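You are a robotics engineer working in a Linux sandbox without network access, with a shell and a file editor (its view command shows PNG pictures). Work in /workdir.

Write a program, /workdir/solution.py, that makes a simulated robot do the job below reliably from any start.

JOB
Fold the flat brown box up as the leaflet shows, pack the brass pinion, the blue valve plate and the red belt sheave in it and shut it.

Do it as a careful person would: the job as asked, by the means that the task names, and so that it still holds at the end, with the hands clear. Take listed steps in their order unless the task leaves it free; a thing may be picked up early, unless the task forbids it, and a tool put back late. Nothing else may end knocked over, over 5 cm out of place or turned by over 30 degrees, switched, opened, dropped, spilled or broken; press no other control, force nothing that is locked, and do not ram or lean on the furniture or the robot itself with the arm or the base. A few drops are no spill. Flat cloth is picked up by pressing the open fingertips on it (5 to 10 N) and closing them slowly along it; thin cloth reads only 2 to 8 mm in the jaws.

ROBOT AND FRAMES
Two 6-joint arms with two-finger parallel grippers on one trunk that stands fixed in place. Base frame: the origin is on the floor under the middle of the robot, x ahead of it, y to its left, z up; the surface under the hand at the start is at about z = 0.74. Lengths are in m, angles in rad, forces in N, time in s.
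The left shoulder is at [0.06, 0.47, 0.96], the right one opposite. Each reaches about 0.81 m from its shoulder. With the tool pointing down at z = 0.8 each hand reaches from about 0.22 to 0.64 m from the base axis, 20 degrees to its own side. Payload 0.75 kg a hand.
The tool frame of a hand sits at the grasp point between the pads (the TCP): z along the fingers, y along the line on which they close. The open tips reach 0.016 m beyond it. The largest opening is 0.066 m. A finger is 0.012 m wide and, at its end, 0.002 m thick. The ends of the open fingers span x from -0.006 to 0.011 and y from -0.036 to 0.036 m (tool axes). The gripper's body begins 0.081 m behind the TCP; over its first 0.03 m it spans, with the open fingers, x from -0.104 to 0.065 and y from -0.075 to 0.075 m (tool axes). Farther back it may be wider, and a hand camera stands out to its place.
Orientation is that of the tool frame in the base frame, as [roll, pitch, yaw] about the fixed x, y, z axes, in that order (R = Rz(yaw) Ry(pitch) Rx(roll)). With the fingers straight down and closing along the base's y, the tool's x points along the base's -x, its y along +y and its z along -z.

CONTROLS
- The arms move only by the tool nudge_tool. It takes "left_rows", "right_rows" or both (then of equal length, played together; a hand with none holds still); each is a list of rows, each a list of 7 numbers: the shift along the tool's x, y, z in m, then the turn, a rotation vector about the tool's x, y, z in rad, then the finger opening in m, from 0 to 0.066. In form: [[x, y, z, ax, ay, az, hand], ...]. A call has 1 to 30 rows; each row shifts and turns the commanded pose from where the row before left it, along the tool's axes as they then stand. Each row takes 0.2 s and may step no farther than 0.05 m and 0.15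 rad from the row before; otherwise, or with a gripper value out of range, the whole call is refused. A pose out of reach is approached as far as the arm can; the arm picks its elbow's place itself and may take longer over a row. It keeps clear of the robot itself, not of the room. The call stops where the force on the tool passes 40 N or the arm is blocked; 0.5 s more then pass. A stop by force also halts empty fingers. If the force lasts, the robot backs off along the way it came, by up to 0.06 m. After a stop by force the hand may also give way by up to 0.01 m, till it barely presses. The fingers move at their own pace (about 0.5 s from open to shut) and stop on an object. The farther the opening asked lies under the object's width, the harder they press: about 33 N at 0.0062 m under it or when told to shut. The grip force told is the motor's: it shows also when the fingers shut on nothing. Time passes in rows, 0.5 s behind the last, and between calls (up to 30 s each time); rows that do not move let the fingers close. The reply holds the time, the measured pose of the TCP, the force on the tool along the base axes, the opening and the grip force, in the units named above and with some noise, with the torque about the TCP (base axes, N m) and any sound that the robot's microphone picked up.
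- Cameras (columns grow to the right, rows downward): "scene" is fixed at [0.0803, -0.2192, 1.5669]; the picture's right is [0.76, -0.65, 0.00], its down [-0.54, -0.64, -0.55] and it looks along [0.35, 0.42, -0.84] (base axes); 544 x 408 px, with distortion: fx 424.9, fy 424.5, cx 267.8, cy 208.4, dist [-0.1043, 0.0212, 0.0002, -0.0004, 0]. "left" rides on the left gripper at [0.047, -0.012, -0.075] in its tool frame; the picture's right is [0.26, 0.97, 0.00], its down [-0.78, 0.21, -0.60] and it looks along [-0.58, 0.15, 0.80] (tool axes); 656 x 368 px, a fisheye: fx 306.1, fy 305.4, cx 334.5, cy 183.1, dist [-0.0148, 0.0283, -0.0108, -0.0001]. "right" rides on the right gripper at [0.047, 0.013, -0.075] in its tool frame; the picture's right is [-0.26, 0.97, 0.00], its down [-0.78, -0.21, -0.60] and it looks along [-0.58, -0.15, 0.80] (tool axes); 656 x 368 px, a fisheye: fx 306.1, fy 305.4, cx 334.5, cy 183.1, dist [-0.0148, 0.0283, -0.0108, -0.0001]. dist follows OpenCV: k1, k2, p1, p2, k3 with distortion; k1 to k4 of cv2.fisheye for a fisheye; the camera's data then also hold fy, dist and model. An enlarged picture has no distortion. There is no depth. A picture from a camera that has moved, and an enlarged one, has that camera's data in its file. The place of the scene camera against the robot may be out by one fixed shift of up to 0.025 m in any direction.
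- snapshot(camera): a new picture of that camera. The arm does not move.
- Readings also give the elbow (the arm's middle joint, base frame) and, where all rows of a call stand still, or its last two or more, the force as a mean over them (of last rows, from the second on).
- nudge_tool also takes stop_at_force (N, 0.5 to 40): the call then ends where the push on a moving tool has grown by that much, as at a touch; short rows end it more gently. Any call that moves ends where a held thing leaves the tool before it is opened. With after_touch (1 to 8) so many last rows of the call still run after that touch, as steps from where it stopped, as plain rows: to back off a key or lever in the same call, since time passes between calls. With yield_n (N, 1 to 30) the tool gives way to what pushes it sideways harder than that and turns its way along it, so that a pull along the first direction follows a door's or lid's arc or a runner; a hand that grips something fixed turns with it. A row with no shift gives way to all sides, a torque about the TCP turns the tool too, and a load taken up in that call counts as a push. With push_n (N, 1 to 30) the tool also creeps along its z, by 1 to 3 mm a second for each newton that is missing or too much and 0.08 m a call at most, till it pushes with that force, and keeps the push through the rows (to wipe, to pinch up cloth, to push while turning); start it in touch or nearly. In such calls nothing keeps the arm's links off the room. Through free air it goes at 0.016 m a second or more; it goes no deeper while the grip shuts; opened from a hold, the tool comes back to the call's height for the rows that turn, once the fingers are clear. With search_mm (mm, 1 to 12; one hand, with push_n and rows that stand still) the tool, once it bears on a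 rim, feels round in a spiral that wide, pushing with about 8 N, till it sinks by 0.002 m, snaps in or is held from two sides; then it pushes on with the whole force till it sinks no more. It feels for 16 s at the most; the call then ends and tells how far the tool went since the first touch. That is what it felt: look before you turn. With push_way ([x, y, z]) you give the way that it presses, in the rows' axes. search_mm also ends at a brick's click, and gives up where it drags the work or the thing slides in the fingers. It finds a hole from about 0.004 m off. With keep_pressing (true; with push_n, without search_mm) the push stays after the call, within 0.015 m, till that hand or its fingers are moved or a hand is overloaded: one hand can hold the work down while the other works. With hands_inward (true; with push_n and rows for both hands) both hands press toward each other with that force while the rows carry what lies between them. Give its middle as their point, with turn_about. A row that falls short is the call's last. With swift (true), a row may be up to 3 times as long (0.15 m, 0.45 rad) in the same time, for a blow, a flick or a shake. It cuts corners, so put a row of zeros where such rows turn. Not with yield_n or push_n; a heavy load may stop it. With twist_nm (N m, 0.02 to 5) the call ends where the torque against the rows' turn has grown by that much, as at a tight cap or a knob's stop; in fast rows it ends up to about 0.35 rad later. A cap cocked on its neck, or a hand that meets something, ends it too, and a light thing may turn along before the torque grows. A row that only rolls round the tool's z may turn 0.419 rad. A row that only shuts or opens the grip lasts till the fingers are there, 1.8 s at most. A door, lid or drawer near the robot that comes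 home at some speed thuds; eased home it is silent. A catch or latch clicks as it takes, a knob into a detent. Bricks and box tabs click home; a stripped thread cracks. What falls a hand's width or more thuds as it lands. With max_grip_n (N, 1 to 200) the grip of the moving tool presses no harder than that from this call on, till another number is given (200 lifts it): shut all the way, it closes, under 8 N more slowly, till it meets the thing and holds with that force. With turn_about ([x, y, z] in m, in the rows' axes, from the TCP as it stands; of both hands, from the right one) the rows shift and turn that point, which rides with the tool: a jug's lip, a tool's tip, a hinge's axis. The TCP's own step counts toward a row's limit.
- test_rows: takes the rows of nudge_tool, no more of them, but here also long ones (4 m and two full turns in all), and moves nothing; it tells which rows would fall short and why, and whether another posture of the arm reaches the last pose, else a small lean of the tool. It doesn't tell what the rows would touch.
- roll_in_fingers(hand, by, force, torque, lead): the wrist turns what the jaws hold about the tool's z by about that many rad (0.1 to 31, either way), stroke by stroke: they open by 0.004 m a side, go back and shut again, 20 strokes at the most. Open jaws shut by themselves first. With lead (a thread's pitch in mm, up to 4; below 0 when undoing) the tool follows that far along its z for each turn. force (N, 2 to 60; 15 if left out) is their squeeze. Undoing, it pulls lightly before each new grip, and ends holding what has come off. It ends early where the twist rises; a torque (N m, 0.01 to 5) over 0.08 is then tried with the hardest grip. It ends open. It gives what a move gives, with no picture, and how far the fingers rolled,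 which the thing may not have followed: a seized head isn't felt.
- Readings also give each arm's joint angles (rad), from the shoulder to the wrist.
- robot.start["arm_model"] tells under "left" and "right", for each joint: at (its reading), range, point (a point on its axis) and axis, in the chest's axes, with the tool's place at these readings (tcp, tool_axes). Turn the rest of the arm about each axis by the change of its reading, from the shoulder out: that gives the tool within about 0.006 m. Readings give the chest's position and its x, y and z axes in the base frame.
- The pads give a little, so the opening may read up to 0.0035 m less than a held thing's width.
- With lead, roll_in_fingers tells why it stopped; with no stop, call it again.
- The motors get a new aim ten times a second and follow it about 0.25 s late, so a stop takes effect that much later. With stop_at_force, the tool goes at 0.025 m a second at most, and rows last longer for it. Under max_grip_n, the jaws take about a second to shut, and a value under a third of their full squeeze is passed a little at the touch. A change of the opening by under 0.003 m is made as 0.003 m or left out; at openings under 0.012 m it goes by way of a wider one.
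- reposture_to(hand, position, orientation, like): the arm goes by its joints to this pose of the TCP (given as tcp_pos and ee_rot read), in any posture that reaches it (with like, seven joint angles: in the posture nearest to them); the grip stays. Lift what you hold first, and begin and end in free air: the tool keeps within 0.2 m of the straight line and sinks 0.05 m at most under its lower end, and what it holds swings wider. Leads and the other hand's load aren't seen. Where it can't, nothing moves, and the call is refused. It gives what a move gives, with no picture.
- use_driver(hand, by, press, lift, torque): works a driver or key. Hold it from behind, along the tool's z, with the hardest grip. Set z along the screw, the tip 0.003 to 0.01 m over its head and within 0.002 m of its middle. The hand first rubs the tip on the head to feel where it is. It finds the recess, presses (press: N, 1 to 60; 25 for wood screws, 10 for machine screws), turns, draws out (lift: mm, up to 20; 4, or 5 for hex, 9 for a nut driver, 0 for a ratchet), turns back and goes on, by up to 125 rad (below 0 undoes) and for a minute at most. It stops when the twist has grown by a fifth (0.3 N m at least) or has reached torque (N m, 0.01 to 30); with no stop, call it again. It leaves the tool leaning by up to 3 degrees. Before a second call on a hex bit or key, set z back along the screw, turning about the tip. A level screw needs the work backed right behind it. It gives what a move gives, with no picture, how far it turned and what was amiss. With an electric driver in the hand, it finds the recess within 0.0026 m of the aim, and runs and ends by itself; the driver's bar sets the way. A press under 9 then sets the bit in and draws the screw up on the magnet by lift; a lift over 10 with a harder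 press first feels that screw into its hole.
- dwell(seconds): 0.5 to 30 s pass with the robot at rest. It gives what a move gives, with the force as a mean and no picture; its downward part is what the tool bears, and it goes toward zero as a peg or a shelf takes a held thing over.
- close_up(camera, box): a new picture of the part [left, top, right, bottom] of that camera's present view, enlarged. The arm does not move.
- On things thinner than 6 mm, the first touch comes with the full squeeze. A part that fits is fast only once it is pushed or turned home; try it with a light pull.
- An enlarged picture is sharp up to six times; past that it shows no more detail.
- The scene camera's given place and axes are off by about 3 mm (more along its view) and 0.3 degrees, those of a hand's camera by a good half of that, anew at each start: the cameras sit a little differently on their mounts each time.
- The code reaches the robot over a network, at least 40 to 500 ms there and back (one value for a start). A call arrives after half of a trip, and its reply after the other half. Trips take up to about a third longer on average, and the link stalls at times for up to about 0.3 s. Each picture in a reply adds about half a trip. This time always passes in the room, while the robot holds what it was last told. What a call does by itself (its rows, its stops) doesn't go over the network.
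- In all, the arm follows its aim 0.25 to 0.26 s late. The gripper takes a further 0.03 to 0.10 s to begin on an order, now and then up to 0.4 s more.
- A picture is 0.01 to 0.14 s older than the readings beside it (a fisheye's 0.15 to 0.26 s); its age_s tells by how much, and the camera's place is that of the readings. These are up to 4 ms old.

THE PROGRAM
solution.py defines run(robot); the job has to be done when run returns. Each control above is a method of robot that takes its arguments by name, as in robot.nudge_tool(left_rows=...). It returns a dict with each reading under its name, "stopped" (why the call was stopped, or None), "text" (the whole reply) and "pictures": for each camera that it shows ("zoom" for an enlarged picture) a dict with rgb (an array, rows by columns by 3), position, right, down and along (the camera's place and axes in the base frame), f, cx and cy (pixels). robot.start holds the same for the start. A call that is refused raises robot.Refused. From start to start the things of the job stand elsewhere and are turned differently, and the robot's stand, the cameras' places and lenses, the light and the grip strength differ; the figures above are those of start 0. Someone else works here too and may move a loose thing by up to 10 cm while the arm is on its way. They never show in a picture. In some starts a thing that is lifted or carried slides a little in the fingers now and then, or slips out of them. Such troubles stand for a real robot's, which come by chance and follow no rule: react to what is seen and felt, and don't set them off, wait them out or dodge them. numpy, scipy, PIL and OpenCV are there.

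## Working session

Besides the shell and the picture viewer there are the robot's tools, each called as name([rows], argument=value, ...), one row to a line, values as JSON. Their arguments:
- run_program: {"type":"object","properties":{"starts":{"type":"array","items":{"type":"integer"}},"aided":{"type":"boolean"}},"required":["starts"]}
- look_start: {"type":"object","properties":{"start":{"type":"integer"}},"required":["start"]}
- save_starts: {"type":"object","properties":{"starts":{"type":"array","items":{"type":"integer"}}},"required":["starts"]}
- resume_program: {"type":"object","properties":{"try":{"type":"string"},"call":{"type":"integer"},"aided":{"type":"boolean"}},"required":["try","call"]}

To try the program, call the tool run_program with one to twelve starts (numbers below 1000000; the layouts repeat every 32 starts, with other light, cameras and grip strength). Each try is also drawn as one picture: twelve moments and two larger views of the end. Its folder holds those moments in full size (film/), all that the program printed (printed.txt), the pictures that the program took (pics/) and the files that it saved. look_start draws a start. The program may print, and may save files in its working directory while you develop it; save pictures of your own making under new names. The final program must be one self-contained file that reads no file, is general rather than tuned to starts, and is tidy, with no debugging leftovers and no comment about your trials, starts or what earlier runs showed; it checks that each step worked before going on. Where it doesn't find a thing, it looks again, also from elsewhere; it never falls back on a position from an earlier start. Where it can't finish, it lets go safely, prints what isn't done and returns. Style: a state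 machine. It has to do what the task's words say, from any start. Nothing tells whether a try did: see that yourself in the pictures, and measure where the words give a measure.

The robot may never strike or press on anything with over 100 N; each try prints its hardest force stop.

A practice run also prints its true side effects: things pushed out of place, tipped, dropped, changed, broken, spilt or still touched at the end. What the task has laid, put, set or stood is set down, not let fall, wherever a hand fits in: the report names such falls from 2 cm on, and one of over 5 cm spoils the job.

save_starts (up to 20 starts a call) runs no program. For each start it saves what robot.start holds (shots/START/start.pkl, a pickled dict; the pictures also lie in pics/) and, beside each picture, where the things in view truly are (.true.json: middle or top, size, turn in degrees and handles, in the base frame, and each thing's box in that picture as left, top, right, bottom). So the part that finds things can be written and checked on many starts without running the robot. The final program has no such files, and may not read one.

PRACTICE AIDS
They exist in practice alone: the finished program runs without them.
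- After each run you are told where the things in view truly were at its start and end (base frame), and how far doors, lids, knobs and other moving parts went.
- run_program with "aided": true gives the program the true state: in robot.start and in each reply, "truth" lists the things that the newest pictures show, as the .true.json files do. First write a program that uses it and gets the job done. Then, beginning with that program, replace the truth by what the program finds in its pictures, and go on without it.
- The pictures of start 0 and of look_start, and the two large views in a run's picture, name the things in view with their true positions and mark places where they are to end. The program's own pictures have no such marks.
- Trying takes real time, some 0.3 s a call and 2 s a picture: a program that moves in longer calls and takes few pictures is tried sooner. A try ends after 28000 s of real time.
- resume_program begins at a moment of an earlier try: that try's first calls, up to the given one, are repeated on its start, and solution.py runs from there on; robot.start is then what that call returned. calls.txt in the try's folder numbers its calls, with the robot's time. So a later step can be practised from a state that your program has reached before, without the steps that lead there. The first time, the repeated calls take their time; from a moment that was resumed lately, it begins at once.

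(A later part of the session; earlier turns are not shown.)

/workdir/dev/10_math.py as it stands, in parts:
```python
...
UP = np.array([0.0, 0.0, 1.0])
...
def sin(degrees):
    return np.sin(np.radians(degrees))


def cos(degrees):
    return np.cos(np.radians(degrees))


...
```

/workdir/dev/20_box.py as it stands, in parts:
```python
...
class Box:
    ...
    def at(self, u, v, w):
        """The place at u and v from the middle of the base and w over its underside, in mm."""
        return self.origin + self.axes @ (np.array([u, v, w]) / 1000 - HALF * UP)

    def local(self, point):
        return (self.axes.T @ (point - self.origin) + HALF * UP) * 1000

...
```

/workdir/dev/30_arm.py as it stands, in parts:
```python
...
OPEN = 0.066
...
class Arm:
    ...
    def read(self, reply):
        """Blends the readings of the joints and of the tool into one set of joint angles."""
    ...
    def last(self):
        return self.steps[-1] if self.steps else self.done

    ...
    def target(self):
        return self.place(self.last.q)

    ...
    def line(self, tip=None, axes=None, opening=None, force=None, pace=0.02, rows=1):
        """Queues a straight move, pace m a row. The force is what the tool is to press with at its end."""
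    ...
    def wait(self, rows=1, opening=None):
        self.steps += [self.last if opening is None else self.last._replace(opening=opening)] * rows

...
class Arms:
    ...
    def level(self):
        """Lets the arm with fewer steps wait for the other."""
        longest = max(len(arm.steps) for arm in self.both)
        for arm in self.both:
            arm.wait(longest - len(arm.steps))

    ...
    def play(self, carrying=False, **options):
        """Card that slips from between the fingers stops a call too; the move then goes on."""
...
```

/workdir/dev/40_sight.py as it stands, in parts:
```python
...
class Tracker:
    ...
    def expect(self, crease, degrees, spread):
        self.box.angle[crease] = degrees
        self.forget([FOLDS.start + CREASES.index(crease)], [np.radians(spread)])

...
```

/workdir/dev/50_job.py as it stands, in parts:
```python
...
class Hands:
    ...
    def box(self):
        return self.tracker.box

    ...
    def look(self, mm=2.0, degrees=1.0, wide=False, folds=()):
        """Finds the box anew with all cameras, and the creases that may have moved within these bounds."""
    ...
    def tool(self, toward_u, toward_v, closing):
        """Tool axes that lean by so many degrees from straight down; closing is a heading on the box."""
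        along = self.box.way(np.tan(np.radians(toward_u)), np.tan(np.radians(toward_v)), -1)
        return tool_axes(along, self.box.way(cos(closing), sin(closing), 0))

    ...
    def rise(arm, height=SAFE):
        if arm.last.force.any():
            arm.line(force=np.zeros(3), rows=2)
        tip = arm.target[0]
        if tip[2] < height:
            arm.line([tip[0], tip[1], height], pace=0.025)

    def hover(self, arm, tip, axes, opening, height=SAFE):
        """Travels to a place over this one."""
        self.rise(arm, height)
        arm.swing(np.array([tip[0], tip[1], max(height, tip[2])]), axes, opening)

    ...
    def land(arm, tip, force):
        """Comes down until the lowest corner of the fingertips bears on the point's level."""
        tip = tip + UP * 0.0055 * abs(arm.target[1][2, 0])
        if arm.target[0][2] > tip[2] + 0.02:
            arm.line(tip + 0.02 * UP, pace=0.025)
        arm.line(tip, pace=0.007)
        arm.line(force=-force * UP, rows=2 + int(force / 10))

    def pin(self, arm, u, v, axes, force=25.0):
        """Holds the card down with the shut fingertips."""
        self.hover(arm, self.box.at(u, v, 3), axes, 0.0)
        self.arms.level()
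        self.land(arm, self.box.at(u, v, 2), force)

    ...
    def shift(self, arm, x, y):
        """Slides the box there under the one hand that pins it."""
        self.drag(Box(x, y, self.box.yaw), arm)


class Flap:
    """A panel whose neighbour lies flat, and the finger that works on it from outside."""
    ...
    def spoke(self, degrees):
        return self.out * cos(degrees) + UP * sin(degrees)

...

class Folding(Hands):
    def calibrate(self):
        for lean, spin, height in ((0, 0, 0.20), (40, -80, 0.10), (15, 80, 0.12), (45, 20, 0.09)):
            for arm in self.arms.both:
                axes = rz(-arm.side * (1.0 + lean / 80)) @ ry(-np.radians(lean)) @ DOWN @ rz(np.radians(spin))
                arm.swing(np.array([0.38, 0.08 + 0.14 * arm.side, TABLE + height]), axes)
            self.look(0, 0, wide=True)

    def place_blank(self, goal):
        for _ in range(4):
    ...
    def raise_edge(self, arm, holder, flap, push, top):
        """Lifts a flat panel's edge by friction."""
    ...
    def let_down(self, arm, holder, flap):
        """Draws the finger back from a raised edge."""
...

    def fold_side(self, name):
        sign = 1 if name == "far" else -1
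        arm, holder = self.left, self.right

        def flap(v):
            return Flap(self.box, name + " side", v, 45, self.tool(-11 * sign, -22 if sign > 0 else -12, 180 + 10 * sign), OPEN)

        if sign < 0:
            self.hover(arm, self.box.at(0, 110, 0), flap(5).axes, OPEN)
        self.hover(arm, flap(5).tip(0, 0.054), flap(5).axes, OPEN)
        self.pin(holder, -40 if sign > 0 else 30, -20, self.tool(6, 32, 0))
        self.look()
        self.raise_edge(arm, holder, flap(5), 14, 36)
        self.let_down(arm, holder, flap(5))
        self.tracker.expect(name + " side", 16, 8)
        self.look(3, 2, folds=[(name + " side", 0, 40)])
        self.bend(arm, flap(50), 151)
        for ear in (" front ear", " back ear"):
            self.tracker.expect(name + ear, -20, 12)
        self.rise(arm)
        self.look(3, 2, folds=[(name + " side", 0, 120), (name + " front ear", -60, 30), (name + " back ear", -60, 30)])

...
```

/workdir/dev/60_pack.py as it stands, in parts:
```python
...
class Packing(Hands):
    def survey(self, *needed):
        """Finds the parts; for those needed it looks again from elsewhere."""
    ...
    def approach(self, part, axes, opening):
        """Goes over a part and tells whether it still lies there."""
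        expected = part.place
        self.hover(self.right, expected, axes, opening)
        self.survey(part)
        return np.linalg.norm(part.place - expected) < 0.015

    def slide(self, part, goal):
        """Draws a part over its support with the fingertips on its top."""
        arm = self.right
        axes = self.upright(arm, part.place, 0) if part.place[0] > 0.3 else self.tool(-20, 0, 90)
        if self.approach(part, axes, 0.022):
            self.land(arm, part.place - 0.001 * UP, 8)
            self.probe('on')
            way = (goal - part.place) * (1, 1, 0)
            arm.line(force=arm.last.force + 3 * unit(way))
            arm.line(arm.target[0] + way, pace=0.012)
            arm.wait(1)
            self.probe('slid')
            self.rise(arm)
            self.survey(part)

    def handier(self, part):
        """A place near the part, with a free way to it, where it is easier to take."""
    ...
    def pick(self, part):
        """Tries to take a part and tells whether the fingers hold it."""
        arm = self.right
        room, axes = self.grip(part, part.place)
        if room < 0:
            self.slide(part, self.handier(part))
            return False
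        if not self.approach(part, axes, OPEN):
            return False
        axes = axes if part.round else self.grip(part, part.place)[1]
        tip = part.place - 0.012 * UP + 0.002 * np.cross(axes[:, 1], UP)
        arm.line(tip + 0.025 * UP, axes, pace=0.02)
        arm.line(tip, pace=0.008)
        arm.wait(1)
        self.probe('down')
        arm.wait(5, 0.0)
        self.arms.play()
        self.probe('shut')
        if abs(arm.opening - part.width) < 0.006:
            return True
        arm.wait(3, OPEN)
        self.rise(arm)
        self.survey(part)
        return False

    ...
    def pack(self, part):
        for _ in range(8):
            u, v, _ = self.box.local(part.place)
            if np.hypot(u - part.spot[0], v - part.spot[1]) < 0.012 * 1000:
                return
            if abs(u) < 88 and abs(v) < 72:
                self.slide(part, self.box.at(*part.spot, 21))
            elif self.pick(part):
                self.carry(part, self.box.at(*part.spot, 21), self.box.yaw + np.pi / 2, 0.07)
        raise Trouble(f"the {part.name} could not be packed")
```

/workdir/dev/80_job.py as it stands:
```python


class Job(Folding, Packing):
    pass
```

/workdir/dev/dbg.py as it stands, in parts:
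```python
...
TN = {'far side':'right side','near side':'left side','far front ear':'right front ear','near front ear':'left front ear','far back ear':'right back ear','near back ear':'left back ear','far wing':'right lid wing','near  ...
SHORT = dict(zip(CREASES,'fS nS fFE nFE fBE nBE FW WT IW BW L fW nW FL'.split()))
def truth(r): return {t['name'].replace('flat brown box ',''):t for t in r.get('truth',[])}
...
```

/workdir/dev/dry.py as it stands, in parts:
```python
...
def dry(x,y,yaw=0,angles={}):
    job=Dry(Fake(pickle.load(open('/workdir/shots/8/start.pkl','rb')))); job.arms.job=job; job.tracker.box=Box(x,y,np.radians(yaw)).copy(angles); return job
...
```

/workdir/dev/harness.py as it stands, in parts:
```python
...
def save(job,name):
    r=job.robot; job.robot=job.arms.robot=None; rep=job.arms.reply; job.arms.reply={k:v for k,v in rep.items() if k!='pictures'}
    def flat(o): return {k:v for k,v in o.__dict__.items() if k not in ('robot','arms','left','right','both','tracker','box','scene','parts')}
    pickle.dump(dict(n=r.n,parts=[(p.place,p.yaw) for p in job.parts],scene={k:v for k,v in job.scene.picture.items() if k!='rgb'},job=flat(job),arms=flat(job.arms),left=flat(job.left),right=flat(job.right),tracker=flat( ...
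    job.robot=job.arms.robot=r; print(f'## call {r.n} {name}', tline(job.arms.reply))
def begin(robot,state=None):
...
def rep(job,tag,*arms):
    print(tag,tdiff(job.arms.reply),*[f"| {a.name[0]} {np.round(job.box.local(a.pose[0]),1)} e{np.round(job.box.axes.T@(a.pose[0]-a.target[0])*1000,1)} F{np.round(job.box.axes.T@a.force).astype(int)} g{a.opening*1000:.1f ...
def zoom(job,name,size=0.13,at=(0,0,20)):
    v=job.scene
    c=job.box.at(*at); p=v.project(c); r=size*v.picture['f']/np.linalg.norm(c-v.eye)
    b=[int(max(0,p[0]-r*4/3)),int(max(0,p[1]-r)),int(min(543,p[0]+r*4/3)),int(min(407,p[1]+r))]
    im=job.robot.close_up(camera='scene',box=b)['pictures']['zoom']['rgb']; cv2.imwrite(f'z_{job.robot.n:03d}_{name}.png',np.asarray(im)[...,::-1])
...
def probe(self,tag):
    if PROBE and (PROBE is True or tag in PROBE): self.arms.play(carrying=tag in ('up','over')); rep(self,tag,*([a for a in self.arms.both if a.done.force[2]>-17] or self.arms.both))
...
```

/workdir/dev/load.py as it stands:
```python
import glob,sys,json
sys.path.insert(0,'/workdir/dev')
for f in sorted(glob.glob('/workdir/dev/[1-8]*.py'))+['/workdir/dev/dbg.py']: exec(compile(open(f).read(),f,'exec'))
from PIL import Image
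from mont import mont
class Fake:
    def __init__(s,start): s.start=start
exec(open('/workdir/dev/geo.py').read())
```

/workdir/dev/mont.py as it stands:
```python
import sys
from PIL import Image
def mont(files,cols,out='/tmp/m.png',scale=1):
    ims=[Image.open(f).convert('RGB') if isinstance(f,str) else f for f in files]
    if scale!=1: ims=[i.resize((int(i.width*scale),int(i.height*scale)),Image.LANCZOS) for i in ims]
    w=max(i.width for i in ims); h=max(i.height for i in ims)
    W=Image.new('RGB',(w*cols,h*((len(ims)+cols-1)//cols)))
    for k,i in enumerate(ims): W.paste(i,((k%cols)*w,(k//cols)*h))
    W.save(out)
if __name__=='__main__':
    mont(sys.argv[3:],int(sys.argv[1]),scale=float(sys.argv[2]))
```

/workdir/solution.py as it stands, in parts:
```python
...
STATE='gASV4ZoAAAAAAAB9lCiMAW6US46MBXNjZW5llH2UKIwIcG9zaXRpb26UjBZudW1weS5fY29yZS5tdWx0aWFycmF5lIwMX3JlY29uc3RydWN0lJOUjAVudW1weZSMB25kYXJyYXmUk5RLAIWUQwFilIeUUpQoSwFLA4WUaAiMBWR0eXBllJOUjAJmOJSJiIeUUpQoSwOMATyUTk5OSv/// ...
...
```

View /tmp/m.png

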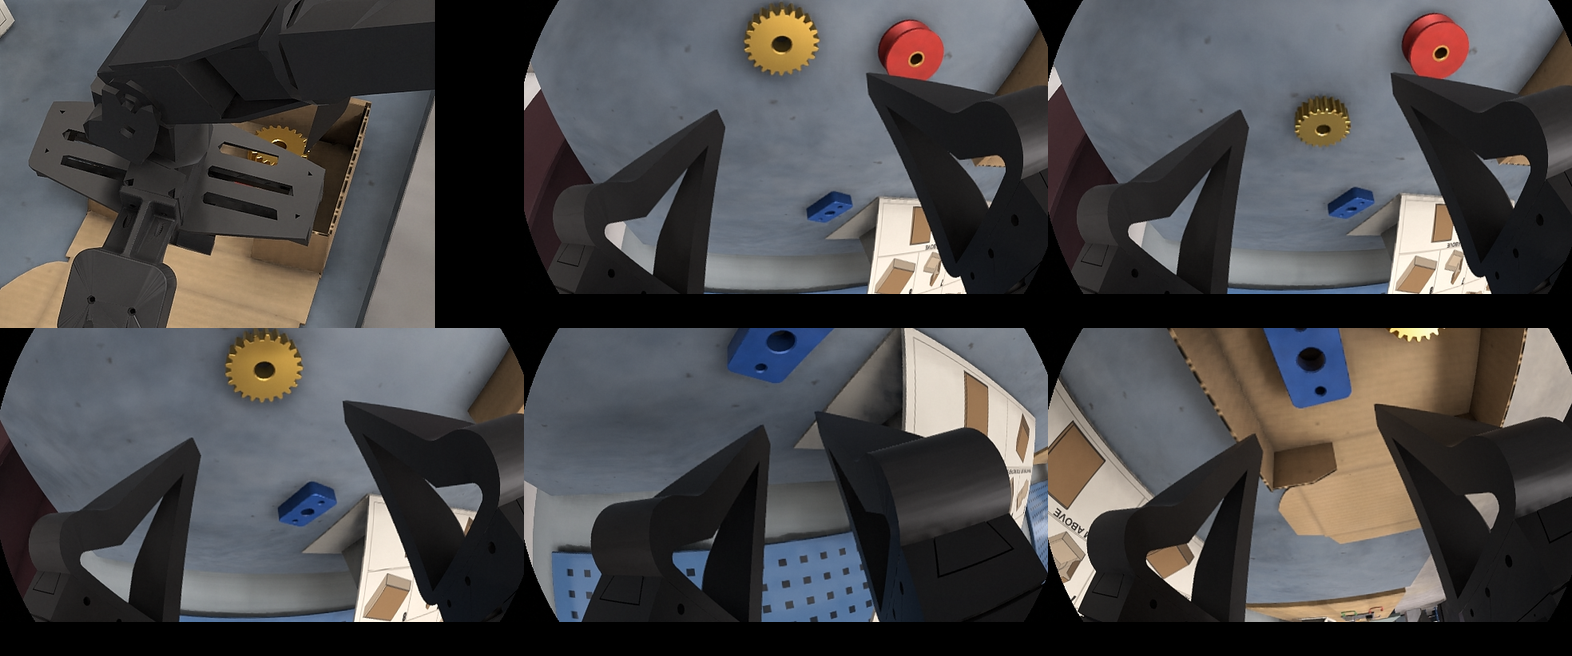

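```bash
cd /workdir; python3 - <<'E'
s=open('dev/60_pack.py').read()
s=s.replace("""        self.hover(self.right, expected, axes, opening)
""","""        self.hover(self.right, expected - 0.075 * axes[:, 2] - 0.012 * axes[:, 0] * -1, axes, opening)
""").replace(" - 0.012 * axes[:, 0] * -1"," + 0.012 * axes[:, 0]")
s=s.replace("""        self.rise(arm)
        self.survey(part)

    def park""","""        self.back_off(part)

    def park""")
s=s.replace("""        arm.wait(3, OPEN)
        self.rise(arm)
        self.survey(part)
""","""        arm.wait(3, OPEN)
        self.back_off(part)
""")
s=s.replace("""            self.rise(arm)
            self.survey(part)
""","""            self.back_off(part)
""")
s=s.replace('''    def slide(self''','''    def back_off(self, part):
        """Rises from a part and looks where it lies now."""
        arm = self.right
        self.rise(arm)
        tip, axes = arm.target
        arm.line(tip + 0.04 * axes[:, 0] + 0.02 * UP, opening=OPEN)
        self.survey(part)

    def slide(self''')
s=s.replace("""            self.land(arm, part.place - 0.001 * UP, 8)""","""            arm.line(part.place + 0.025 * UP)
            self.land(arm, part.place - 0.001 * UP, 8)""")
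s=s.replace("0.012 * 1000","12")
open('dev/60_pack.py','w').write(s)
s=open('dev/50_job.py').read()
s=s.replace('''    def pin(self, arm, u, v, axes, force=25.0):
        """Holds the card down with the shut fingertips."""
        self.hover(arm, self.box.at(u, v, 3), axes, 0.0)
        self.arms.level()
        self.land(arm, self.box.at(u, v, 2), force)''','''    def pin(self, arm, u, v, axes, force=25.0, w=3):
        """Holds the card down with the shut fingertips."""
        self.hover(arm, self.box.at(u, v, w), axes, 0.0)
        self.arms.level()
        self.land(arm, self.box.at(u, v, w - 1), force)''')
open('dev/50_job.py','w').write(s)
E
cat > dev/70_lid.py <<'E'


class Shutting(Hands):
    def raise_back(self, arm, holder):
        """Lifts the far edge of the lid and swings it up until the back wall stands against the ears."""
        def flap(degrees):
            return Flap(self.box, "back wall", 0, 224.5, self.tool(8, -np.interp(degrees, (10, 70), (16, 34)), 100), OPEN)

        self.raise_edge(arm, holder, flap(0), 10, 4)
        drop = arm.target[0] - flap(0).tip(4, 0.2245)
        self.arms.level()
        holder.line(force=holder.last.force * UP, rows=8)
        for degrees in np.r_[6:20:2, 20:109:4]:
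            here = flap(degrees)
            push = np.interp(degrees, (4, 12, 30, 50), (10, 6, 5, 0))
            arm.line(here.tip(degrees, np.interp(degrees, (36, 60), (0.224, 0.206))) + drop, here.axes,
                     force=1.5 * here.spoke(degrees + 90) - push * here.spoke(degrees), pace=0.03)
            if degrees in (12,32,60): self.probe(int(degrees))
        arm.wait(10)
        self.probe('top')
        for degrees in range(100, 39, -10):
            arm.line(flap(degrees).tip(degrees, 0.206), flap(degrees).axes, force=np.zeros(3), pace=0.045)
        arm.line(flap(40).tip(40, 0.206) - 0.06 * flap(40).axes[:, 2])
        self.tracker.expect("back wall", 52, 8)
        self.tracker.expect("lid", 3, 5)
E
sed -i 's/Folding, Packing/Folding, Packing, Shutting/' dev/80_job.py
python3 - <<'E'
s=open('/workdir/dev/50_job.py').read()
s=s.replace("class Folding(Hands):\n","class Card(Hands):\n").replace("    def fold_side(self, name):","\nclass Folding(Card):\n    def fold_side(self, name):")
open('/workdir/dev/50_job.py','w').write(s)
E
sed -i 's/class Shutting(Hands)/class Shutting(Card)/' dev/70_lid.py
cat > /tmp/a.py <<'E'
exec(open('/workdir/dev/dry.py').read())
TRAY={'far side':90,'near side':90,'far front ear':90,'near front ear':90,'far back ear':85,'near back ear':85,'front wall':90,'wall top':79,'inner wall':100}
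for y in (-0.02,-0.05):
  for spot in ((0,-73,48),(0,-20,3)):
    j=dry(0.385,y,0,TRAY)
    f=Flap(j.box,'back wall',0,224.5,j.tool(8,-16,100),OPEN)
    j.hover(j.left,f.tip(0,0.235),f.axes,OPEN); j.pin(j.right,*spot[:2],j.tool(0,20,0),20,spot[2]); j.look()
    j.raise_back(j.left,j.right); j.look()
E
python3 /tmp/a.py
```

```text
                             n= 23 gap=156@0 l: body 149 FL@10 q3 1.29 q5 0.56 dq 0.16 x 0.34..0.41 q456 [-0.4  0.6 -0.3] | r: body 96 WT@18 q3 1.53 q5 0.68 dq 0.10 x 0.31..0.46 q456 [0.4 0.7 2. ]
                             n= 74 gap=54@52 l: body 8 FL@28 q3 1.27 q5 0.37 dq 0.13 x 0.31..0.49 q456 [-0.4  0.9 -0.4] | r: body 96 WT@0 q3 1.69 q5 0.68 dq 0.00 x 0.31..0.46 q456 [0.4 0.7 2. ]
                             n= 25 gap=152@0 l: body 149 FL@10 q3 1.29 q5 0.56 dq 0.16 x 0.34..0.41 q456 [-0.4  0.6 -0.3] | r: body 38 FW@20 q3 1.48 q5 0.65 dq 0.11 x 0.31..0.46 q456 [0.4 0.7 2.1]
                             n= 74 gap=32@52 l: body 8 FL@28 q3 1.27 q5 0.37 dq 0.13 x 0.31..0.49 q456 [-0.4  0.9 -0.4] | r: body 38 FW@0 q3 1.51 q5 0.65 dq 0.00 x 0.31..0.46 q456 [0.4 0.7 2.1]
                             n= 23 gap=154@0 l: body 149 FL@10 q3 1.29 q5 0.57 dq 0.16 x 0.34..0.41 q456 [-0.3  0.6 -0.5] | r: body 96 WT@18 q3 1.54 q5 0.66 dq 0.09 x 0.31..0.46 q456 [0.4 0.7 1.9]
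                             n= 74 gap=54@52 l: body 8 FL@28 q3 1.12 q5 0.37 dq 0.15 x 0.31..0.49 q456 [-0.4  0.8 -0.5] | r: body 96 WT@0 q3 1.79 q5 0.66 dq 0.00 x 0.31..0.46 q456 [0.4 0.7 1.9]
                             n= 25 gap=150@0 l: body 149 FL@10 q3 1.29 q5 0.57 dq 0.16 x 0.34..0.41 q456 [-0.3  0.6 -0.5] | r: body 38 FW@20 q3 1.53 q5 0.61 dq 0.10 x 0.31..0.46 q456 [0.4 0.6 2. ]
                             n= 74 gap=32@52 l: body 8 FL@28 q3 1.12 q5 0.37 dq 0.15 x 0.31..0.49 q456 [-0.4  0.8 -0.5] | r: body 38 FW@23 q3 1.62 q5 0.61 dq 0.00 x 0.31..0.46 q456 [0.4 0.6 2. ]
```

```bash
cd /workdir; dev/mk runs/056_start8/state_199_packed.pkl <<'E'
PROBE=True
def run(robot):
    j=begin(robot,STATE)
    j.hover(j.right,j.box.at(0,-160,0),j.tool(0,20,0),0.0); 
    j.pin(j.left,0,110,j.tool(0,-25,180),20); j.shift(j.left,0.385,-0.04); j.rise(j.left); j.look(5,3)
    f=Flap(j.box,'back wall',0,224.5,j.tool(8,-16,100),OPEN)
    j.hover(j.left,f.tip(0,0.235),f.axes,OPEN); j.pin(j.right,0,-73,j.tool(0,20,0),20,48); j.look()
    save(j,'ready')
    j.raise_back(j.left,j.right); j.look(3,2,folds=[('back wall',0,90),('lid',-10,40)]); zoom(j,'six',0.2,(0,80,50)); save(j,'six')
E
```

```text
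(no output)
```

resume_program(try="056_start8", call=199, aided=true)

```text
start 8: the program ran to its end; ended at 428 s after 21 calls; force stops 0; side effects: sb box roll is still touched; picture: runs/057_start8/film.png
truly, at the start (base frame, m): flat brown box middle [0.468, 0.15, 0.741], turned 29.0 degrees; brass pinion middle [0.416, -0.27, 0.749], turned 176.0 degrees; flat brown box inside top [0.467, 0.151, 0.743], turned 29.0 degrees; blue valve plate middle [0.653, -0.144, 0.749], turned 161.0 degrees; red belt sheave middle [0.4, -0.167, 0.749], turned -12.0 degrees; flat brown box left front ear middle [0.418, 0.005, 0.741], turned to -0.0 degrees (shut 90.0, open 0.0); flat brown box left side middle [0.368, 0.094, 0.741], turned to 0.0 degrees (shut 90.0, open 0.0); flat brown box left back ear middle [0.32, 0.18, 0.741], turned to 0.0 degrees (shut 90.0, open 0.0); flat brown box back wall middle [0.419, 0.236, 0.741], turned to -0.0 degrees (shut 90.0, open 0.0); flat brown box inner wall middle [0.542, 0.018, 0.741], turned to 0.0 degrees (shut 90.0, open 0.0); flat brown box left lid wing middle [0.281, 0.27, 0.741], turned to 0.0 degrees (shut 90.0, open 0.0); flat brown box wall top middle [0.529, 0.041, 0.741], turned to -0.0 degrees (shut 90.0, open 0.0); flat brown box front wall middle [0.517, 0.063, 0.741], turned to -0.0 degrees (shut 90.0, open 0.0); flat brown box lid middle [0.373, 0.318, 0.741], turned to 0.0 degrees (shut 90.0, open 0.0); flat brown box right side middle [0.567, 0.206, 0.741], turned to 0.0 degrees (shut 90.0, open 0.0); flat brown box right back ear middle [0.519, 0.292, 0.741], turned to 0.0 degrees (shut 90.0, open 0.0)
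truly, at the end (base frame, m): flat brown box middle [0.389, -0.026, 0.741], turned 1.0 degrees; brass pinion middle [0.356, -0.056, 0.752], turned -125.0 degrees; flat brown box inside top [0.389, -0.024, 0.743], turned 1.0 degrees; blue valve plate middle [0.424, -0.035, 0.752], turned -90.0 degrees; red belt sheave middle [0.36, 0.001, 0.752], turned 38.0 degrees; flat brown box wall top middle [0.389, -0.099, 0.787], turned to 78.9 degrees (shut 90.0, open 0.0); flat brown box inner wall middle [0.389, -0.095, 0.766], turned to 100.0 degrees (shut 90.0, open 0.0); flat brown box front wall middle [0.389, -0.103, 0.764], turned to 89.5 degrees (shut 90.0, open 0.0); flat brown box left front ear middle [0.326, -0.1, 0.764], turned to 89.6 degrees (shut 90.0, open 0.0); flat brown box right side middle [0.48, -0.025, 0.764], turned to 91.3 degrees (shut 90.0, open 0.0); flat brown box left side middle [0.297, -0.027, 0.764], turned to 89.1 degrees (shut 90.0, open 0.0); flat brown box right back ear middle [0.454, 0.051, 0.763], turned to 84.3 degrees (shut 90.0, open 0.0); flat brown box left back ear middle [0.321, 0.048, 0.764], turned to 86.3 degrees (shut 90.0, open 0.0); flat brown box back wall middle [0.388, 0.074, 0.741], turned to -0.0 degrees (shut 90.0, open 0.0); flat brown box lid flap middle [0.386, 0.257, 0.747], turned to 0.8 degrees (shut 90.0, open 0.0); flat brown box lid middle [0.387, 0.167, 0.744], turned to 1.7 degrees (shut 90.0, open 0.0)
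truly, parts that move: flat brown box left front ear turns from 90 (shut) to 0 (open) degrees: -0 at the start, -0 to 89.6 on the way, 89.6 at the end; flat brown box left side turns from 90 (shut) to 0 (open) degrees: 0 at the start, 0 to 89.1 on the way, 89.1 at the end; flat brown box left back ear turns from 90 (shut) to 0 (open) degrees: 0 at the start, 0 to 86.3 on the way, 86.3 at the end; flat brown box back wall turns from 90 (shut) to 0 (open) degrees: -0 at the start, -0 to -0 on the way, -0 at the end; flat brown box inner wall turns from 90 (shut) to 0 (open) degrees: 0 at the start, 0 to 100.1 on the way, 100 at the end; flat brown box left lid wing turns from 90 (shut) to 0 (open) degrees: 0 at the start, 0 to 0.1 on the way, 0.1 at the end; flat brown box wall top turns from 90 (shut) to 0 (open) degrees: -0 at the start, -0 to 78.9 on the way, 78.9 at the end; flat brown box front wall turns from 90 (shut) to 0 (open) degrees: -0 at the start, -0 to 90.6 on the way, 89.5 at the end
look 205 [420, 128, 56] t=395 d[1 1] dy-0.1 @[0.389, -0.025]1 nS=89/87 fFE=90/85 nBE=86/88 FW=90/90 WT=79/78
look 209 [319, 180, 58] t=402 d[1 1] dy-0.1 @[0.389, -0.025]1
## call 209 ready t=402 [0.389, -0.025, 0.741] y1.0 t0 fS=92 nS=89 fFE=90 nFE=90 FW=90 WT=79 IW=100
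pushed t=408 fS=92 nS=89 fFE=90 nBE=86 FW=90 WT=79 IW=100 @=[0.388, -0.025]1 | l [  4.2 270.2  10.2] e[-0.5  0.4  0.1] F[-5 17 15] g66.0/1 
lifted t=410 FW=91 L=3 @=[0.389, -0.026]1 | l [  5.2 269.7  25.4] e[ 0.6  0.4 -0.4] F[ 0 11 -5] g66.0/1 
12 t=413 FW=90 L=8 FL=1 | l [  5.1 264.8  57.6] e[0.5 0.  0.6] F[-1  7 -3] g66.0/1 
32 t=415 fS=91 fBE=84 L=2 | l [ -1.8 230.6 134.6] e[-6.2 -6.7  2.1] F[ 0  0 -4] g65.5/0 
60 t=417  | l [  1.3 152.4 197.1] e[-2.9 -0.6  0.1] F[-6  5 -1] g65.5/0 
top t=423  | l [  3.6 -12.6 212.6] e[-0.7 -0.1 -4.5] F[-6  9 -1] g65.5/0 
   scan BW best 0.0 [0, -6820, -14851, -23642, -34669, -46564, -58886, -72128, -83561, -89364, -92114, -95858, -101902, -107521, -110289, -109725]
   scan L best 2.0 [-6698, -3099, 0, -3968, -9123, -14811, -22074, -30136, -39031]
look 219 [392, 231, 57] t=426 d[1 2] dy-0.3 @[0.389, -0.026]1 fS=91/91 L=2/2
## call 220 six t=426 [0.389, -0.026, 0.741] y1.0 t0 fS=91 nS=89 fFE=90 fBE=84 nBE=86 FW=90 WT=79 IW=100 L=2 FL=1
```

```bash
cd /workdir; ls runs/057_start8/film; python3 dev/mont.py 3 0.6 $(ls runs/057_start8/film/* | sed -n '7,12p')
```

```text
00_282s.png
01_298s.png
02_298s.png
03_315s.png
04_331s.png
05_349s.png
06_349s.png
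07_368s.png
08_388s.png
09_410s.png
10_410s.png
11_428s.png
```

View /tmp/m.png

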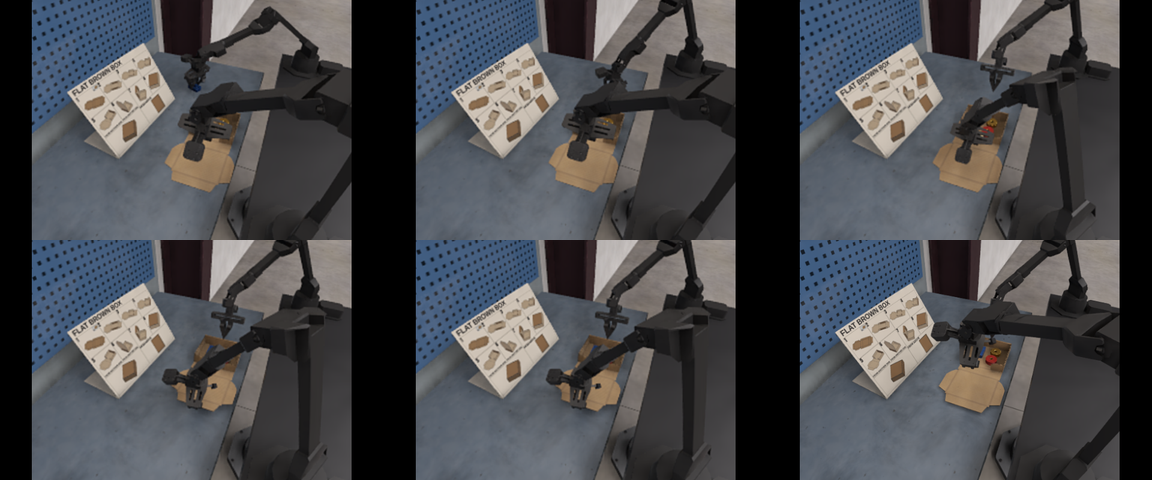

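```bash
cd /workdir; dev/mk runs/057_start8/state_209_ready.pkl <<'E'
def run(robot):
    j=begin(robot,STATE); arm,holder=j.left,j.right
    def p(t):
        j.arms.play(); rep(j,t,arm); T=truth(j.arms.reply); print('    ',{SHORT.get(k,k[-8:]):T[TN.get(k,k)].get('now',T[TN.get(k,k)].get('tilt')) for k in ('flat brown box','back wall','lid','flap','far back ear','near back ear','far side') if TN.get(k,k) in T},T.get('flat brown box',{}).get('centre'),T.get('back wall',{}).get('centre'))
    def flap(degrees):
        return Flap(j.box, "back wall", 0, 224.5, j.tool(8, -np.interp(degrees, (10, 70), (16, 34)), 100), OPEN)
    j.raise_edge(arm, holder, flap(0), 10, 4); p(4)
    drop = arm.target[0] - flap(0).tip(4, 0.2245)
    for degrees in np.r_[6:26:2]:
        here = flap(degrees)
        arm.line(here.tip(degrees, 0.224) + drop, here.axes, force=1.5 * here.spoke(degrees + 90) - 8 * here.spoke(degrees), pace=0.004)
        if degrees in (8,12,16,20,24): p(degrees)
        if degrees in (12,24): zoom(j,'lift',0.17,(0,100,20))
E
```

```text
(no output)
```

resume_program(try="057_start8", call=209, aided=true)

```text
start 8: the program ran to its end; ended at 420 s after 8 calls; force stops 0; side effects: sb box roll is still touched; sb box flap is still touched; picture: runs/058_start8/film.png
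truly, at the start (base frame, m): flat brown box middle [0.468, 0.15, 0.741], turned 29.0 degrees; brass pinion middle [0.416, -0.27, 0.749], turned 176.0 degrees; flat brown box inside top [0.467, 0.151, 0.743], turned 29.0 degrees; blue valve plate middle [0.653, -0.144, 0.749], turned 161.0 degrees; red belt sheave middle [0.4, -0.167, 0.749], turned -12.0 degrees; flat brown box left front ear middle [0.418, 0.005, 0.741], turned to -0.0 degrees (shut 90.0, open 0.0); flat brown box left side middle [0.368, 0.094, 0.741], turned to 0.0 degrees (shut 90.0, open 0.0); flat brown box left back ear middle [0.32, 0.18, 0.741], turned to 0.0 degrees (shut 90.0, open 0.0); flat brown box back wall middle [0.419, 0.236, 0.741], turned to -0.0 degrees (shut 90.0, open 0.0); flat brown box inner wall middle [0.542, 0.018, 0.741], turned to 0.0 degrees (shut 90.0, open 0.0); flat brown box left lid wing middle [0.281, 0.27, 0.741], turned to 0.0 degrees (shut 90.0, open 0.0); flat brown box wall top middle [0.529, 0.041, 0.741], turned to -0.0 degrees (shut 90.0, open 0.0); flat brown box front wall middle [0.517, 0.063, 0.741], turned to -0.0 degrees (shut 90.0, open 0.0); flat brown box lid middle [0.373, 0.318, 0.741], turned to 0.0 degrees (shut 90.0, open 0.0); flat brown box right side middle [0.567, 0.206, 0.741], turned to 0.0 degrees (shut 90.0, open 0.0); flat brown box right back ear middle [0.519, 0.292, 0.741], turned to 0.0 degrees (shut 90.0, open 0.0)
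truly, at the end (base frame, m): flat brown box middle [0.389, -0.026, 0.741], turned 0.0 degrees; brass pinion middle [0.356, -0.056, 0.752], turned -126.0 degrees; flat brown box inside top [0.389, -0.025, 0.743], turned 0.0 degrees; blue valve plate middle [0.424, -0.036, 0.752], turned -90.0 degrees; red belt sheave middle [0.36, 0.001, 0.752], turned 38.0 degrees; flat brown box wall top middle [0.389, -0.099, 0.787], turned to 78.9 degrees (shut 90.0, open 0.0); flat brown box lid flap middle [0.387, 0.237, 0.825], turned to 3.1 degrees (shut 90.0, open 0.0); flat brown box inner wall middle [0.389, -0.096, 0.766], turned to 100.1 degrees (shut 90.0, open 0.0); flat brown box front wall middle [0.389, -0.103, 0.764], turned to 90.6 degrees (shut 90.0, open 0.0); flat brown box left front ear middle [0.326, -0.1, 0.764], turned to 90.2 degrees (shut 90.0, open 0.0); flat brown box lid middle [0.387, 0.158, 0.783], turned to 15.9 degrees (shut 90.0, open 0.0); flat brown box right side middle [0.48, -0.026, 0.764], turned to 91.5 degrees (shut 90.0, open 0.0); flat brown box left side middle [0.297, -0.027, 0.764], turned to 89.1 degrees (shut 90.0, open 0.0); flat brown box right lid wing middle [0.491, 0.161, 0.784], turned to 0.1 degrees (shut 90.0, open 0.0); flat brown box left lid wing middle [0.283, 0.16, 0.784], turned to 0.1 degrees (shut 90.0, open 0.0); flat brown box right back ear middle [0.454, 0.05, 0.763], turned to 84.2 degrees (shut 90.0, open 0.0)
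truly, parts that move: flat brown box left front ear turns from 90 (shut) to 0 (open) degrees: -0 at the start, -0 to 90.2 on the way, 90.2 at the end; flat brown box left side turns from 90 (shut) to 0 (open) degrees: 0 at the start, 0 to 89.1 on the way, 89.1 at the end; flat brown box left back ear turns from 90 (shut) to 0 (open) degrees: 0 at the start, 0 to 86.3 on the way, 86.3 at the end; flat brown box back wall turns from 90 (shut) to 0 (open) degrees: -0 at the start, -0 to -0 on the way, -0 at the end; flat brown box inner wall turns from 90 (shut) to 0 (open) degrees: 0 at the start, 0 to 100.1 on the way, 100.1 at the end; flat brown box left lid wing turns from 90 (shut) to 0 (open) degrees: 0 at the start, 0 to 0.1 on the way, 0.1 at the end; flat brown box wall top turns from 90 (shut) to 0 (open) degrees: -0 at the start, -0 to 78.9 on the way, 78.9 at the end; flat brown box front wall turns from 90 (shut) to 0 (open) degrees: -0 at the start, -0 to 90.6 on the way, 90.6 at the end
4 t=409 fS=92 nS=89 nFE=90 nBE=86 FW=91 WT=79 IW=100 L=3 @=[0.389, -0.026]1 | l [  4.8 269.3  26.2] e[ 0.2 -0.   0.4] F[ 0 12 -5] g66.0/1 
     {'rown box': 0, 'L': 3.4, 'FL': 0.0, 'nBE': 86.3, 'fS': 91.6} [0.389, -0.026, 0.741] None
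8 t=411 L=6 @=[0.389, -0.026]0 | l [  6.5 267.1  43.1] e[ 1.9 -0.2  1.9] F[-1 10 -5] g66.0/2 
     {'rown box': 0, 'L': 6.0, 'FL': 0.0, 'nBE': 86.3, 'fS': 91.6} [0.389, -0.026, 0.741] None
12 t=413 L=8 FL=1 | l [  6.1 264.2  58.9] e[ 1.5 -0.6  1.9] F[ 0  8 -3] g66.0/2 
     {'rown box': 0, 'L': 8.4, 'FL': 0.6, 'nBE': 86.3, 'fS': 91.6} [0.389, -0.026, 0.741] None
16 t=415 fFE=90 L=11 FL=2 | l [  6.5 260.   75.7] e[ 1.9 -1.3  2.8] F[ 2  7 -3] g66.0/1 
     {'rown box': 0, 'L': 11.2, 'FL': 1.7, 'fS': 91.6} [0.389, -0.026, 0.741] None
20 t=417 L=13 | l [  6.2 255.8  91. ] e[ 1.7 -1.   2.6] F[ 2  7 -3] g66.0/1 
     {'rown box': 0, 'L': 13.0, 'FL': 2.1, 'fS': 91.6} [0.389, -0.026, 0.741] None
24 t=419 L=16 FL=3 | l [  5.8 249.2 105.4] e[ 1.4 -2.1  1.8] F[ 1  6 -1] g66.0/2 
     {'rown box': 0, 'L': 15.6, 'FL': 3.1, 'fS': 91.5} [0.389, -0.026, 0.741] None
```

```bash
cd /workdir; python3 - <<'E'
s=open('dev/70_lid.py').read()
s=s.replace("np.interp(degrees, (10, 70), (16, 34))","np.interp(degrees, (8, 40), (16, 34))")
s=s.replace("np.r_[6:20:2, 20:109:4]","np.r_[5:16:1, 16:36:2, 36:109:4]")
s=s.replace("(4, 12, 30, 50), (10, 6, 5, 0)","(4, 30, 44), (10, 8, 0)").replace("(36, 60), (0.224, 0.206)","(28, 52), (0.224, 0.206)")
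s=s.replace("(12,32,60)","(32,60)")
open('dev/70_lid.py','w').write(s)
E
dev/mk runs/057_start8/state_209_ready.pkl <<'E'
PROBE=[32,60,'top']
def run(robot):
    j=begin(robot,STATE)
    j.raise_back(j.left,j.right); j.look(3,2,folds=[('back wall',0,90),('lid',-10,40)]); zoom(j,'six',0.2,(0,80,50)); save(j,'six')
E
```

```text
(no output)
```

resume_program(try="057_start8", call=209, aided=true)

```text
start 8: the program ran to its end; ended at 427 s after 9 calls; force stops 0; side effects: sb box roll is still touched; picture: runs/059_start8/film.png
truly, at the start (base frame, m): flat brown box middle [0.468, 0.15, 0.741], turned 29.0 degrees; brass pinion middle [0.416, -0.27, 0.749], turned 176.0 degrees; flat brown box inside top [0.467, 0.151, 0.743], turned 29.0 degrees; blue valve plate middle [0.653, -0.144, 0.749], turned 161.0 degrees; red belt sheave middle [0.4, -0.167, 0.749], turned -12.0 degrees; flat brown box left front ear middle [0.418, 0.005, 0.741], turned to -0.0 degrees (shut 90.0, open 0.0); flat brown box left side middle [0.368, 0.094, 0.741], turned to 0.0 degrees (shut 90.0, open 0.0); flat brown box left back ear middle [0.32, 0.18, 0.741], turned to 0.0 degrees (shut 90.0, open 0.0); flat brown box back wall middle [0.419, 0.236, 0.741], turned to -0.0 degrees (shut 90.0, open 0.0); flat brown box inner wall middle [0.542, 0.018, 0.741], turned to 0.0 degrees (shut 90.0, open 0.0); flat brown box left lid wing middle [0.281, 0.27, 0.741], turned to 0.0 degrees (shut 90.0, open 0.0); flat brown box wall top middle [0.529, 0.041, 0.741], turned to -0.0 degrees (shut 90.0, open 0.0); flat brown box front wall middle [0.517, 0.063, 0.741], turned to -0.0 degrees (shut 90.0, open 0.0); flat brown box lid middle [0.373, 0.318,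 0.741], turned to 0.0 degrees (shut 90.0, open 0.0); flat brown box right side middle [0.567, 0.206, 0.741], turned to 0.0 degrees (shut 90.0, open 0.0); flat brown box right back ear middle [0.519, 0.292, 0.741], turned to 0.0 degrees (shut 90.0, open 0.0)
truly, at the end (base frame, m): flat brown box middle [0.388, -0.027, 0.741], turned 1.0 degrees; brass pinion middle [0.355, -0.057, 0.752], turned -125.0 degrees; flat brown box inside top [0.388, -0.025, 0.743], turned 1.0 degrees; blue valve plate middle [0.424, -0.036, 0.752], turned -89.0 degrees; red belt sheave middle [0.36, 0.0, 0.752], turned 39.0 degrees; flat brown box wall top middle [0.389, -0.101, 0.787], turned to 78.9 degrees (shut 90.0, open 0.0); flat brown box inner wall middle [0.389, -0.097, 0.766], turned to 100.0 degrees (shut 90.0, open 0.0); flat brown box front wall middle [0.389, -0.104, 0.764], turned to 89.5 degrees (shut 90.0, open 0.0); flat brown box left front ear middle [0.326, -0.101, 0.764], turned to 89.6 degrees (shut 90.0, open 0.0); flat brown box right side middle [0.479, -0.026, 0.764], turned to 91.5 degrees (shut 90.0, open 0.0); flat brown box left side middle [0.296, -0.028, 0.764], turned to 89.1 degrees (shut 90.0, open 0.0); flat brown box left back ear middle [0.321, 0.047, 0.764], turned to 86.3 degrees (shut 90.0, open 0.0); flat brown box right back ear middle [0.453, 0.049, 0.763], turned to 84.1 degrees (shut 90.0, open 0.0); flat brown box back wall middle [0.387, 0.072, 0.741], turned to -0.0 degrees (shut 90.0, open 0.0); flat brown box lid flap middle [0.385, 0.254, 0.762], turned to 1.2 degrees (shut 90.0, open 0.0); flat brown box lid middle [0.386, 0.166, 0.751], turned to 7.2 degrees (shut 90.0, open 0.0)
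truly, parts that move: flat brown box left front ear turns from 90 (shut) to 0 (open) degrees: -0 at the start, -0 to 89.6 on the way, 89.6 at the end; flat brown box left side turns from 90 (shut) to 0 (open) degrees: 0 at the start, 0 to 89.1 on the way, 89.1 at the end; flat brown box left back ear turns from 90 (shut) to 0 (open) degrees: 0 at the start, 0 to 86.3 on the way, 86.3 at the end; flat brown box back wall turns from 90 (shut) to 0 (open) degrees: -0 at the start, -0 to -0 on the way, -0 at the end; flat brown box inner wall turns from 90 (shut) to 0 (open) degrees: 0 at the start, 0 to 100.1 on the way, 100 at the end; flat brown box left lid wing turns from 90 (shut) to 0 (open) degrees: 0 at the start, 0 to 0.1 on the way, 0.1 at the end; flat brown box wall top turns from 90 (shut) to 0 (open) degrees: -0 at the start, -0 to 78.9 on the way, 78.9 at the end; flat brown box front wall turns from 90 (shut) to 0 (open) degrees: -0 at the start, -0 to 90.5 on the way, 89.5 at the end
32 t=414 fS=92 nS=89 fFE=90 nBE=86 FW=90 WT=79 IW=100 L=27 FL=3 @=[0.388, -0.027]1 | l [  2.8 234.4 134.9] e[-1.5 -2.1  0.5] F[ 0  4 -3] g66.0/2 
60 t=417 fBE=84 L=7 FL=1 | l [  1.4 154.6 196.8] e[-2.9  0.6 -1.5] F[-4  5 -1] g65.5/0 
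top t=422  | l [  3.   -9.9 213.4] e[-1.3  2.7 -3.7] F[-6  9 -2] g65.5/0 
   scan BW best 3.0 [-1526, -2424, -10710, -21293, -33607, -47270, -62052, -75697, -86138, -89887, -92808, -96815, -101619, -105289, -104386, -103990]
   scan L best 2.0 [-5768, -2714, 0, -2813, -8738, -16256, -24836, -34247, -45246]
look 217 [291, 220, 58] t=425 d[1 1] dy-0.2 @[0.388, -0.027]1 nS=89/86 L=7/7 FL=1/0
## call 218 six t=425 [0.388, -0.027, 0.741] y1.0 t0 fS=92 nS=89 fFE=90 fBE=84 nBE=86 FW=90 WT=79 IW=100 L=7 FL=1
```

```bash
cd /workdir; cat > dev/70_lid.py <<'E'


class Shutting(Card):
    def lift_lid(self, arm, holder):
        """Lifts the far edge of the lid until it stays clear of the table."""
        flap = Flap(self.box, "back wall", 0, 224.5, self.tool(8, -18, 100), OPEN)
        self.raise_edge(arm, holder, flap, 10, 28)
        self.let_down(arm, holder, flap)
        self.tracker.expect("lid", 5, 4)

    def raise_back(self, arm):
        """Gets under the lid's edge and swings it up until the back wall stands against the ears."""
        flap = Flap(self.box, "back wall", 0, 224.5, self.tool(0, -45, 90), OPEN)
        outside = flap.tip(0, 0.236) + 0.004 * UP
        self.hover(arm, outside, flap.axes, OPEN)
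        arm.line(outside + 0.015 * UP, pace=0.025)
        arm.line(outside, pace=0.008)
        arm.line(flap.tip(0, 0.204) + 0.004 * UP, pace=0.008)
        self.probe('under')
        for degrees in np.r_[3:20:3, 20:109:4]:
            arm.line(flap.tip(degrees, 0.202), force=1.5 * flap.spoke(degrees + 90), pace=0.03)
            if degrees in (20,32,48,72,96): self.probe(int(degrees))
        arm.wait(10)
        self.probe('top')
        for degrees in range(100, 39, -10):
            arm.line(flap.tip(degrees, 0.202), force=np.zeros(3), pace=0.045)
        arm.line(flap.tip(40, 0.25))
        self.tracker.expect("back wall", 52, 8)
        self.tracker.expect("lid", 5, 5)
E
cat >> dev/harness.py <<'E'
def bw(job):
    T=truth(job.arms.reply); L=T.get('lid'); 
    if not L or 'back wall' in T: return ''
    h=(L['centre'][2]-0.7415)*1000; v=job.box.local(np.array(L['centre']))[1]-76.5; l=L['now']
    return f" BW~{np.degrees(np.arctan2(h,v)-np.arctan2(72*sin(l),45+72*cos(l))):.0f}"
_rep=rep
def rep(job,tag,*arms): _rep(job,str(tag)+bw(job),*arms)
E
dev/mk runs/059_start8/state_218_six.pkl <<'E'
PROBE=True
def run(robot):
    j=begin(robot,STATE)
    j.raise_back(j.left); j.look(3,2,folds=[('back wall',0,90),('lid',-10,60)]); zoom(j,'six',0.2,(0,80,50)); save(j,'six')
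E
```

```text
(no output)
```

resume_program(try="059_start8", call=218, aided=true)

```text
start 8: the program ran to its end; ended at 449 s after 12 calls; force stops 0; side effects: sb box roll is still touched; picture: runs/060_start8/film.png
truly, at the start (base frame, m): flat brown box middle [0.468, 0.15, 0.741], turned 29.0 degrees; brass pinion middle [0.416, -0.27, 0.749], turned 176.0 degrees; flat brown box inside top [0.467, 0.151, 0.743], turned 29.0 degrees; blue valve plate middle [0.653, -0.144, 0.749], turned 161.0 degrees; red belt sheave middle [0.4, -0.167, 0.749], turned -12.0 degrees; flat brown box left front ear middle [0.418, 0.005, 0.741], turned to -0.0 degrees (shut 90.0, open 0.0); flat brown box left side middle [0.368, 0.094, 0.741], turned to 0.0 degrees (shut 90.0, open 0.0); flat brown box left back ear middle [0.32, 0.18, 0.741], turned to 0.0 degrees (shut 90.0, open 0.0); flat brown box back wall middle [0.419, 0.236, 0.741], turned to -0.0 degrees (shut 90.0, open 0.0); flat brown box inner wall middle [0.542, 0.018, 0.741], turned to 0.0 degrees (shut 90.0, open 0.0); flat brown box left lid wing middle [0.281, 0.27, 0.741], turned to 0.0 degrees (shut 90.0, open 0.0); flat brown box wall top middle [0.529, 0.041, 0.741], turned to -0.0 degrees (shut 90.0, open 0.0); flat brown box front wall middle [0.517, 0.063, 0.741], turned to -0.0 degrees (shut 90.0, open 0.0); flat brown box lid middle [0.373, 0.318, 0.741], turned to 0.0 degrees (shut 90.0, open 0.0); flat brown box right side middle [0.567, 0.206, 0.741], turned to 0.0 degrees (shut 90.0, open 0.0); flat brown box right back ear middle [0.519, 0.292, 0.741], turned to 0.0 degrees (shut 90.0, open 0.0)
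truly, at the end (base frame, m): flat brown box middle [0.388, -0.027, 0.741], turned 1.0 degrees; brass pinion middle [0.355, -0.057, 0.752], turned -125.0 degrees; flat brown box inside top [0.388, -0.025, 0.743], turned 1.0 degrees; blue valve plate middle [0.424, -0.036, 0.752], turned -89.0 degrees; red belt sheave middle [0.36, -0.001, 0.752], turned 39.0 degrees; flat brown box wall top middle [0.389, -0.101, 0.787], turned to 78.9 degrees (shut 90.0, open 0.0); flat brown box inner wall middle [0.389, -0.097, 0.766], turned to 100.0 degrees (shut 90.0, open 0.0); flat brown box front wall middle [0.389, -0.104, 0.764], turned to 89.5 degrees (shut 90.0, open 0.0); flat brown box lid flap middle [0.386, 0.186, 0.894], turned to 1.2 degrees (shut 90.0, open 0.0); flat brown box left front ear middle [0.326, -0.101, 0.764], turned to 89.6 degrees (shut 90.0, open 0.0); flat brown box right side middle [0.48, -0.026, 0.764], turned to 90.4 degrees (shut 90.0, open 0.0); flat brown box left side middle [0.296, -0.028, 0.764], turned to 89.1 degrees (shut 90.0, open 0.0); flat brown box lid middle [0.386, 0.131, 0.822], turned to 19.7 degrees (shut 90.0, open 0.0); flat brown box right back ear middle [0.453, 0.049, 0.764], turned to 85.6 degrees (shut 90.0, open 0.0); flat brown box left back ear middle [0.321, 0.047, 0.764], turned to 86.6 degrees (shut 90.0, open 0.0); flat brown box right lid wing middle [0.49, 0.134, 0.825], turned to 0.1 degrees (shut 90.0, open 0.0)
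truly, parts that move: flat brown box left front ear turns from 90 (shut) to 0 (open) degrees: -0 at the start, -0 to 89.6 on the way, 89.6 at the end; flat brown box left side turns from 90 (shut) to 0 (open) degrees: 0 at the start, 0 to 89.1 on the way, 89.1 at the end; flat brown box left back ear turns from 90 (shut) to 0 (open) degrees: 0 at the start, 0 to 86.6 on the way, 86.6 at the end; flat brown box back wall turns from 90 (shut) to 0 (open) degrees: -0 at the start, -0 to 74.7 on the way, 74.7 at the end; flat brown box inner wall turns from 90 (shut) to 0 (open) degrees: 0 at the start, 0 to 100.1 on the way, 100 at the end; flat brown box left lid wing turns from 90 (shut) to 0 (open) degrees: 0 at the start, 0 to 0.1 on the way, 0.1 at the end; flat brown box wall top turns from 90 (shut) to 0 (open) degrees: -0 at the start, -0 to 78.9 on the way, 78.9 at the end; flat brown box front wall turns from 90 (shut) to 0 (open) degrees: -0 at the start, -0 to 90.5 on the way, 89.5 at the end
under t=431 fS=92 nS=89 fFE=90 FW=90 WT=79 IW=100 L=7 FL=1 @=[0.388, -0.027]1 | l [  0.6 254.5  26.1] e[ 0.6 -2.7 -1.3] F[-5  2  3] g65.5/0 
20 BW~6 t=433 nBE=86 L=20 | l [  1.8 242.6  93.5] e[ 1.8 -0.9  1. ] F[ 0  1 -6] g65.5/0 
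32 BW~11 t=435 L=28 | l [ -0.6 224.9 131.8] e[-0.5 -0.4  1.2] F[ 0  0 -6] g65.8/0 
48 BW~20 t=436 fS=91 fBE=85 L=36 | l [ -2.5 188.7 173.4] e[-2.4 -0.7 -0.6] F[ 2  1 -6] g65.8/0 
72 BW~42 t=438 fS=90 fBE=86 L=38 | l [ -2.7 117.7 217.1] e[-2.7  0.7  0.6] F[-6  6  0] g65.8/0 
96 BW~63 t=440 fBE=88 L=42 | l [ -3.2  34.8 221.9] e[-3.2  1.2 -4. ] F[-5  7  0] g65.5/0 
top t=444 BW=75 | l [ -1.7  -6.6 214. ] e[-1.7  1.2 -3.4] F[-6  8  0] g65.5/0 
   scan BW best 42.0 [-74606, -70266, -63809, -55261, -45644, -32058, -14090, 0, -4843, -9569, -14139, -16297, -16679, -18458, -20327, -21922]
   scan L best 8.0 [-25802, -14066, -2666, 0, -3674, -6827, -9857, -12403, -13238, -13804, -14838, -15977]
look 229 [176, 317, 58] t=447 d[2 1] dy-0.3 @[0.388, -0.027]1 fS=90/91 fBE=86/85 nBE=87/89 WT=79/76 BW=75/33 L=20/19
## call 230 six t=447 [0.388, -0.027, 0.741] y1.0 t0 fS=90 nS=89 fFE=90 fBE=86 nBE=87 FW=90 WT=79 IW=100 L=20 FL=1
```

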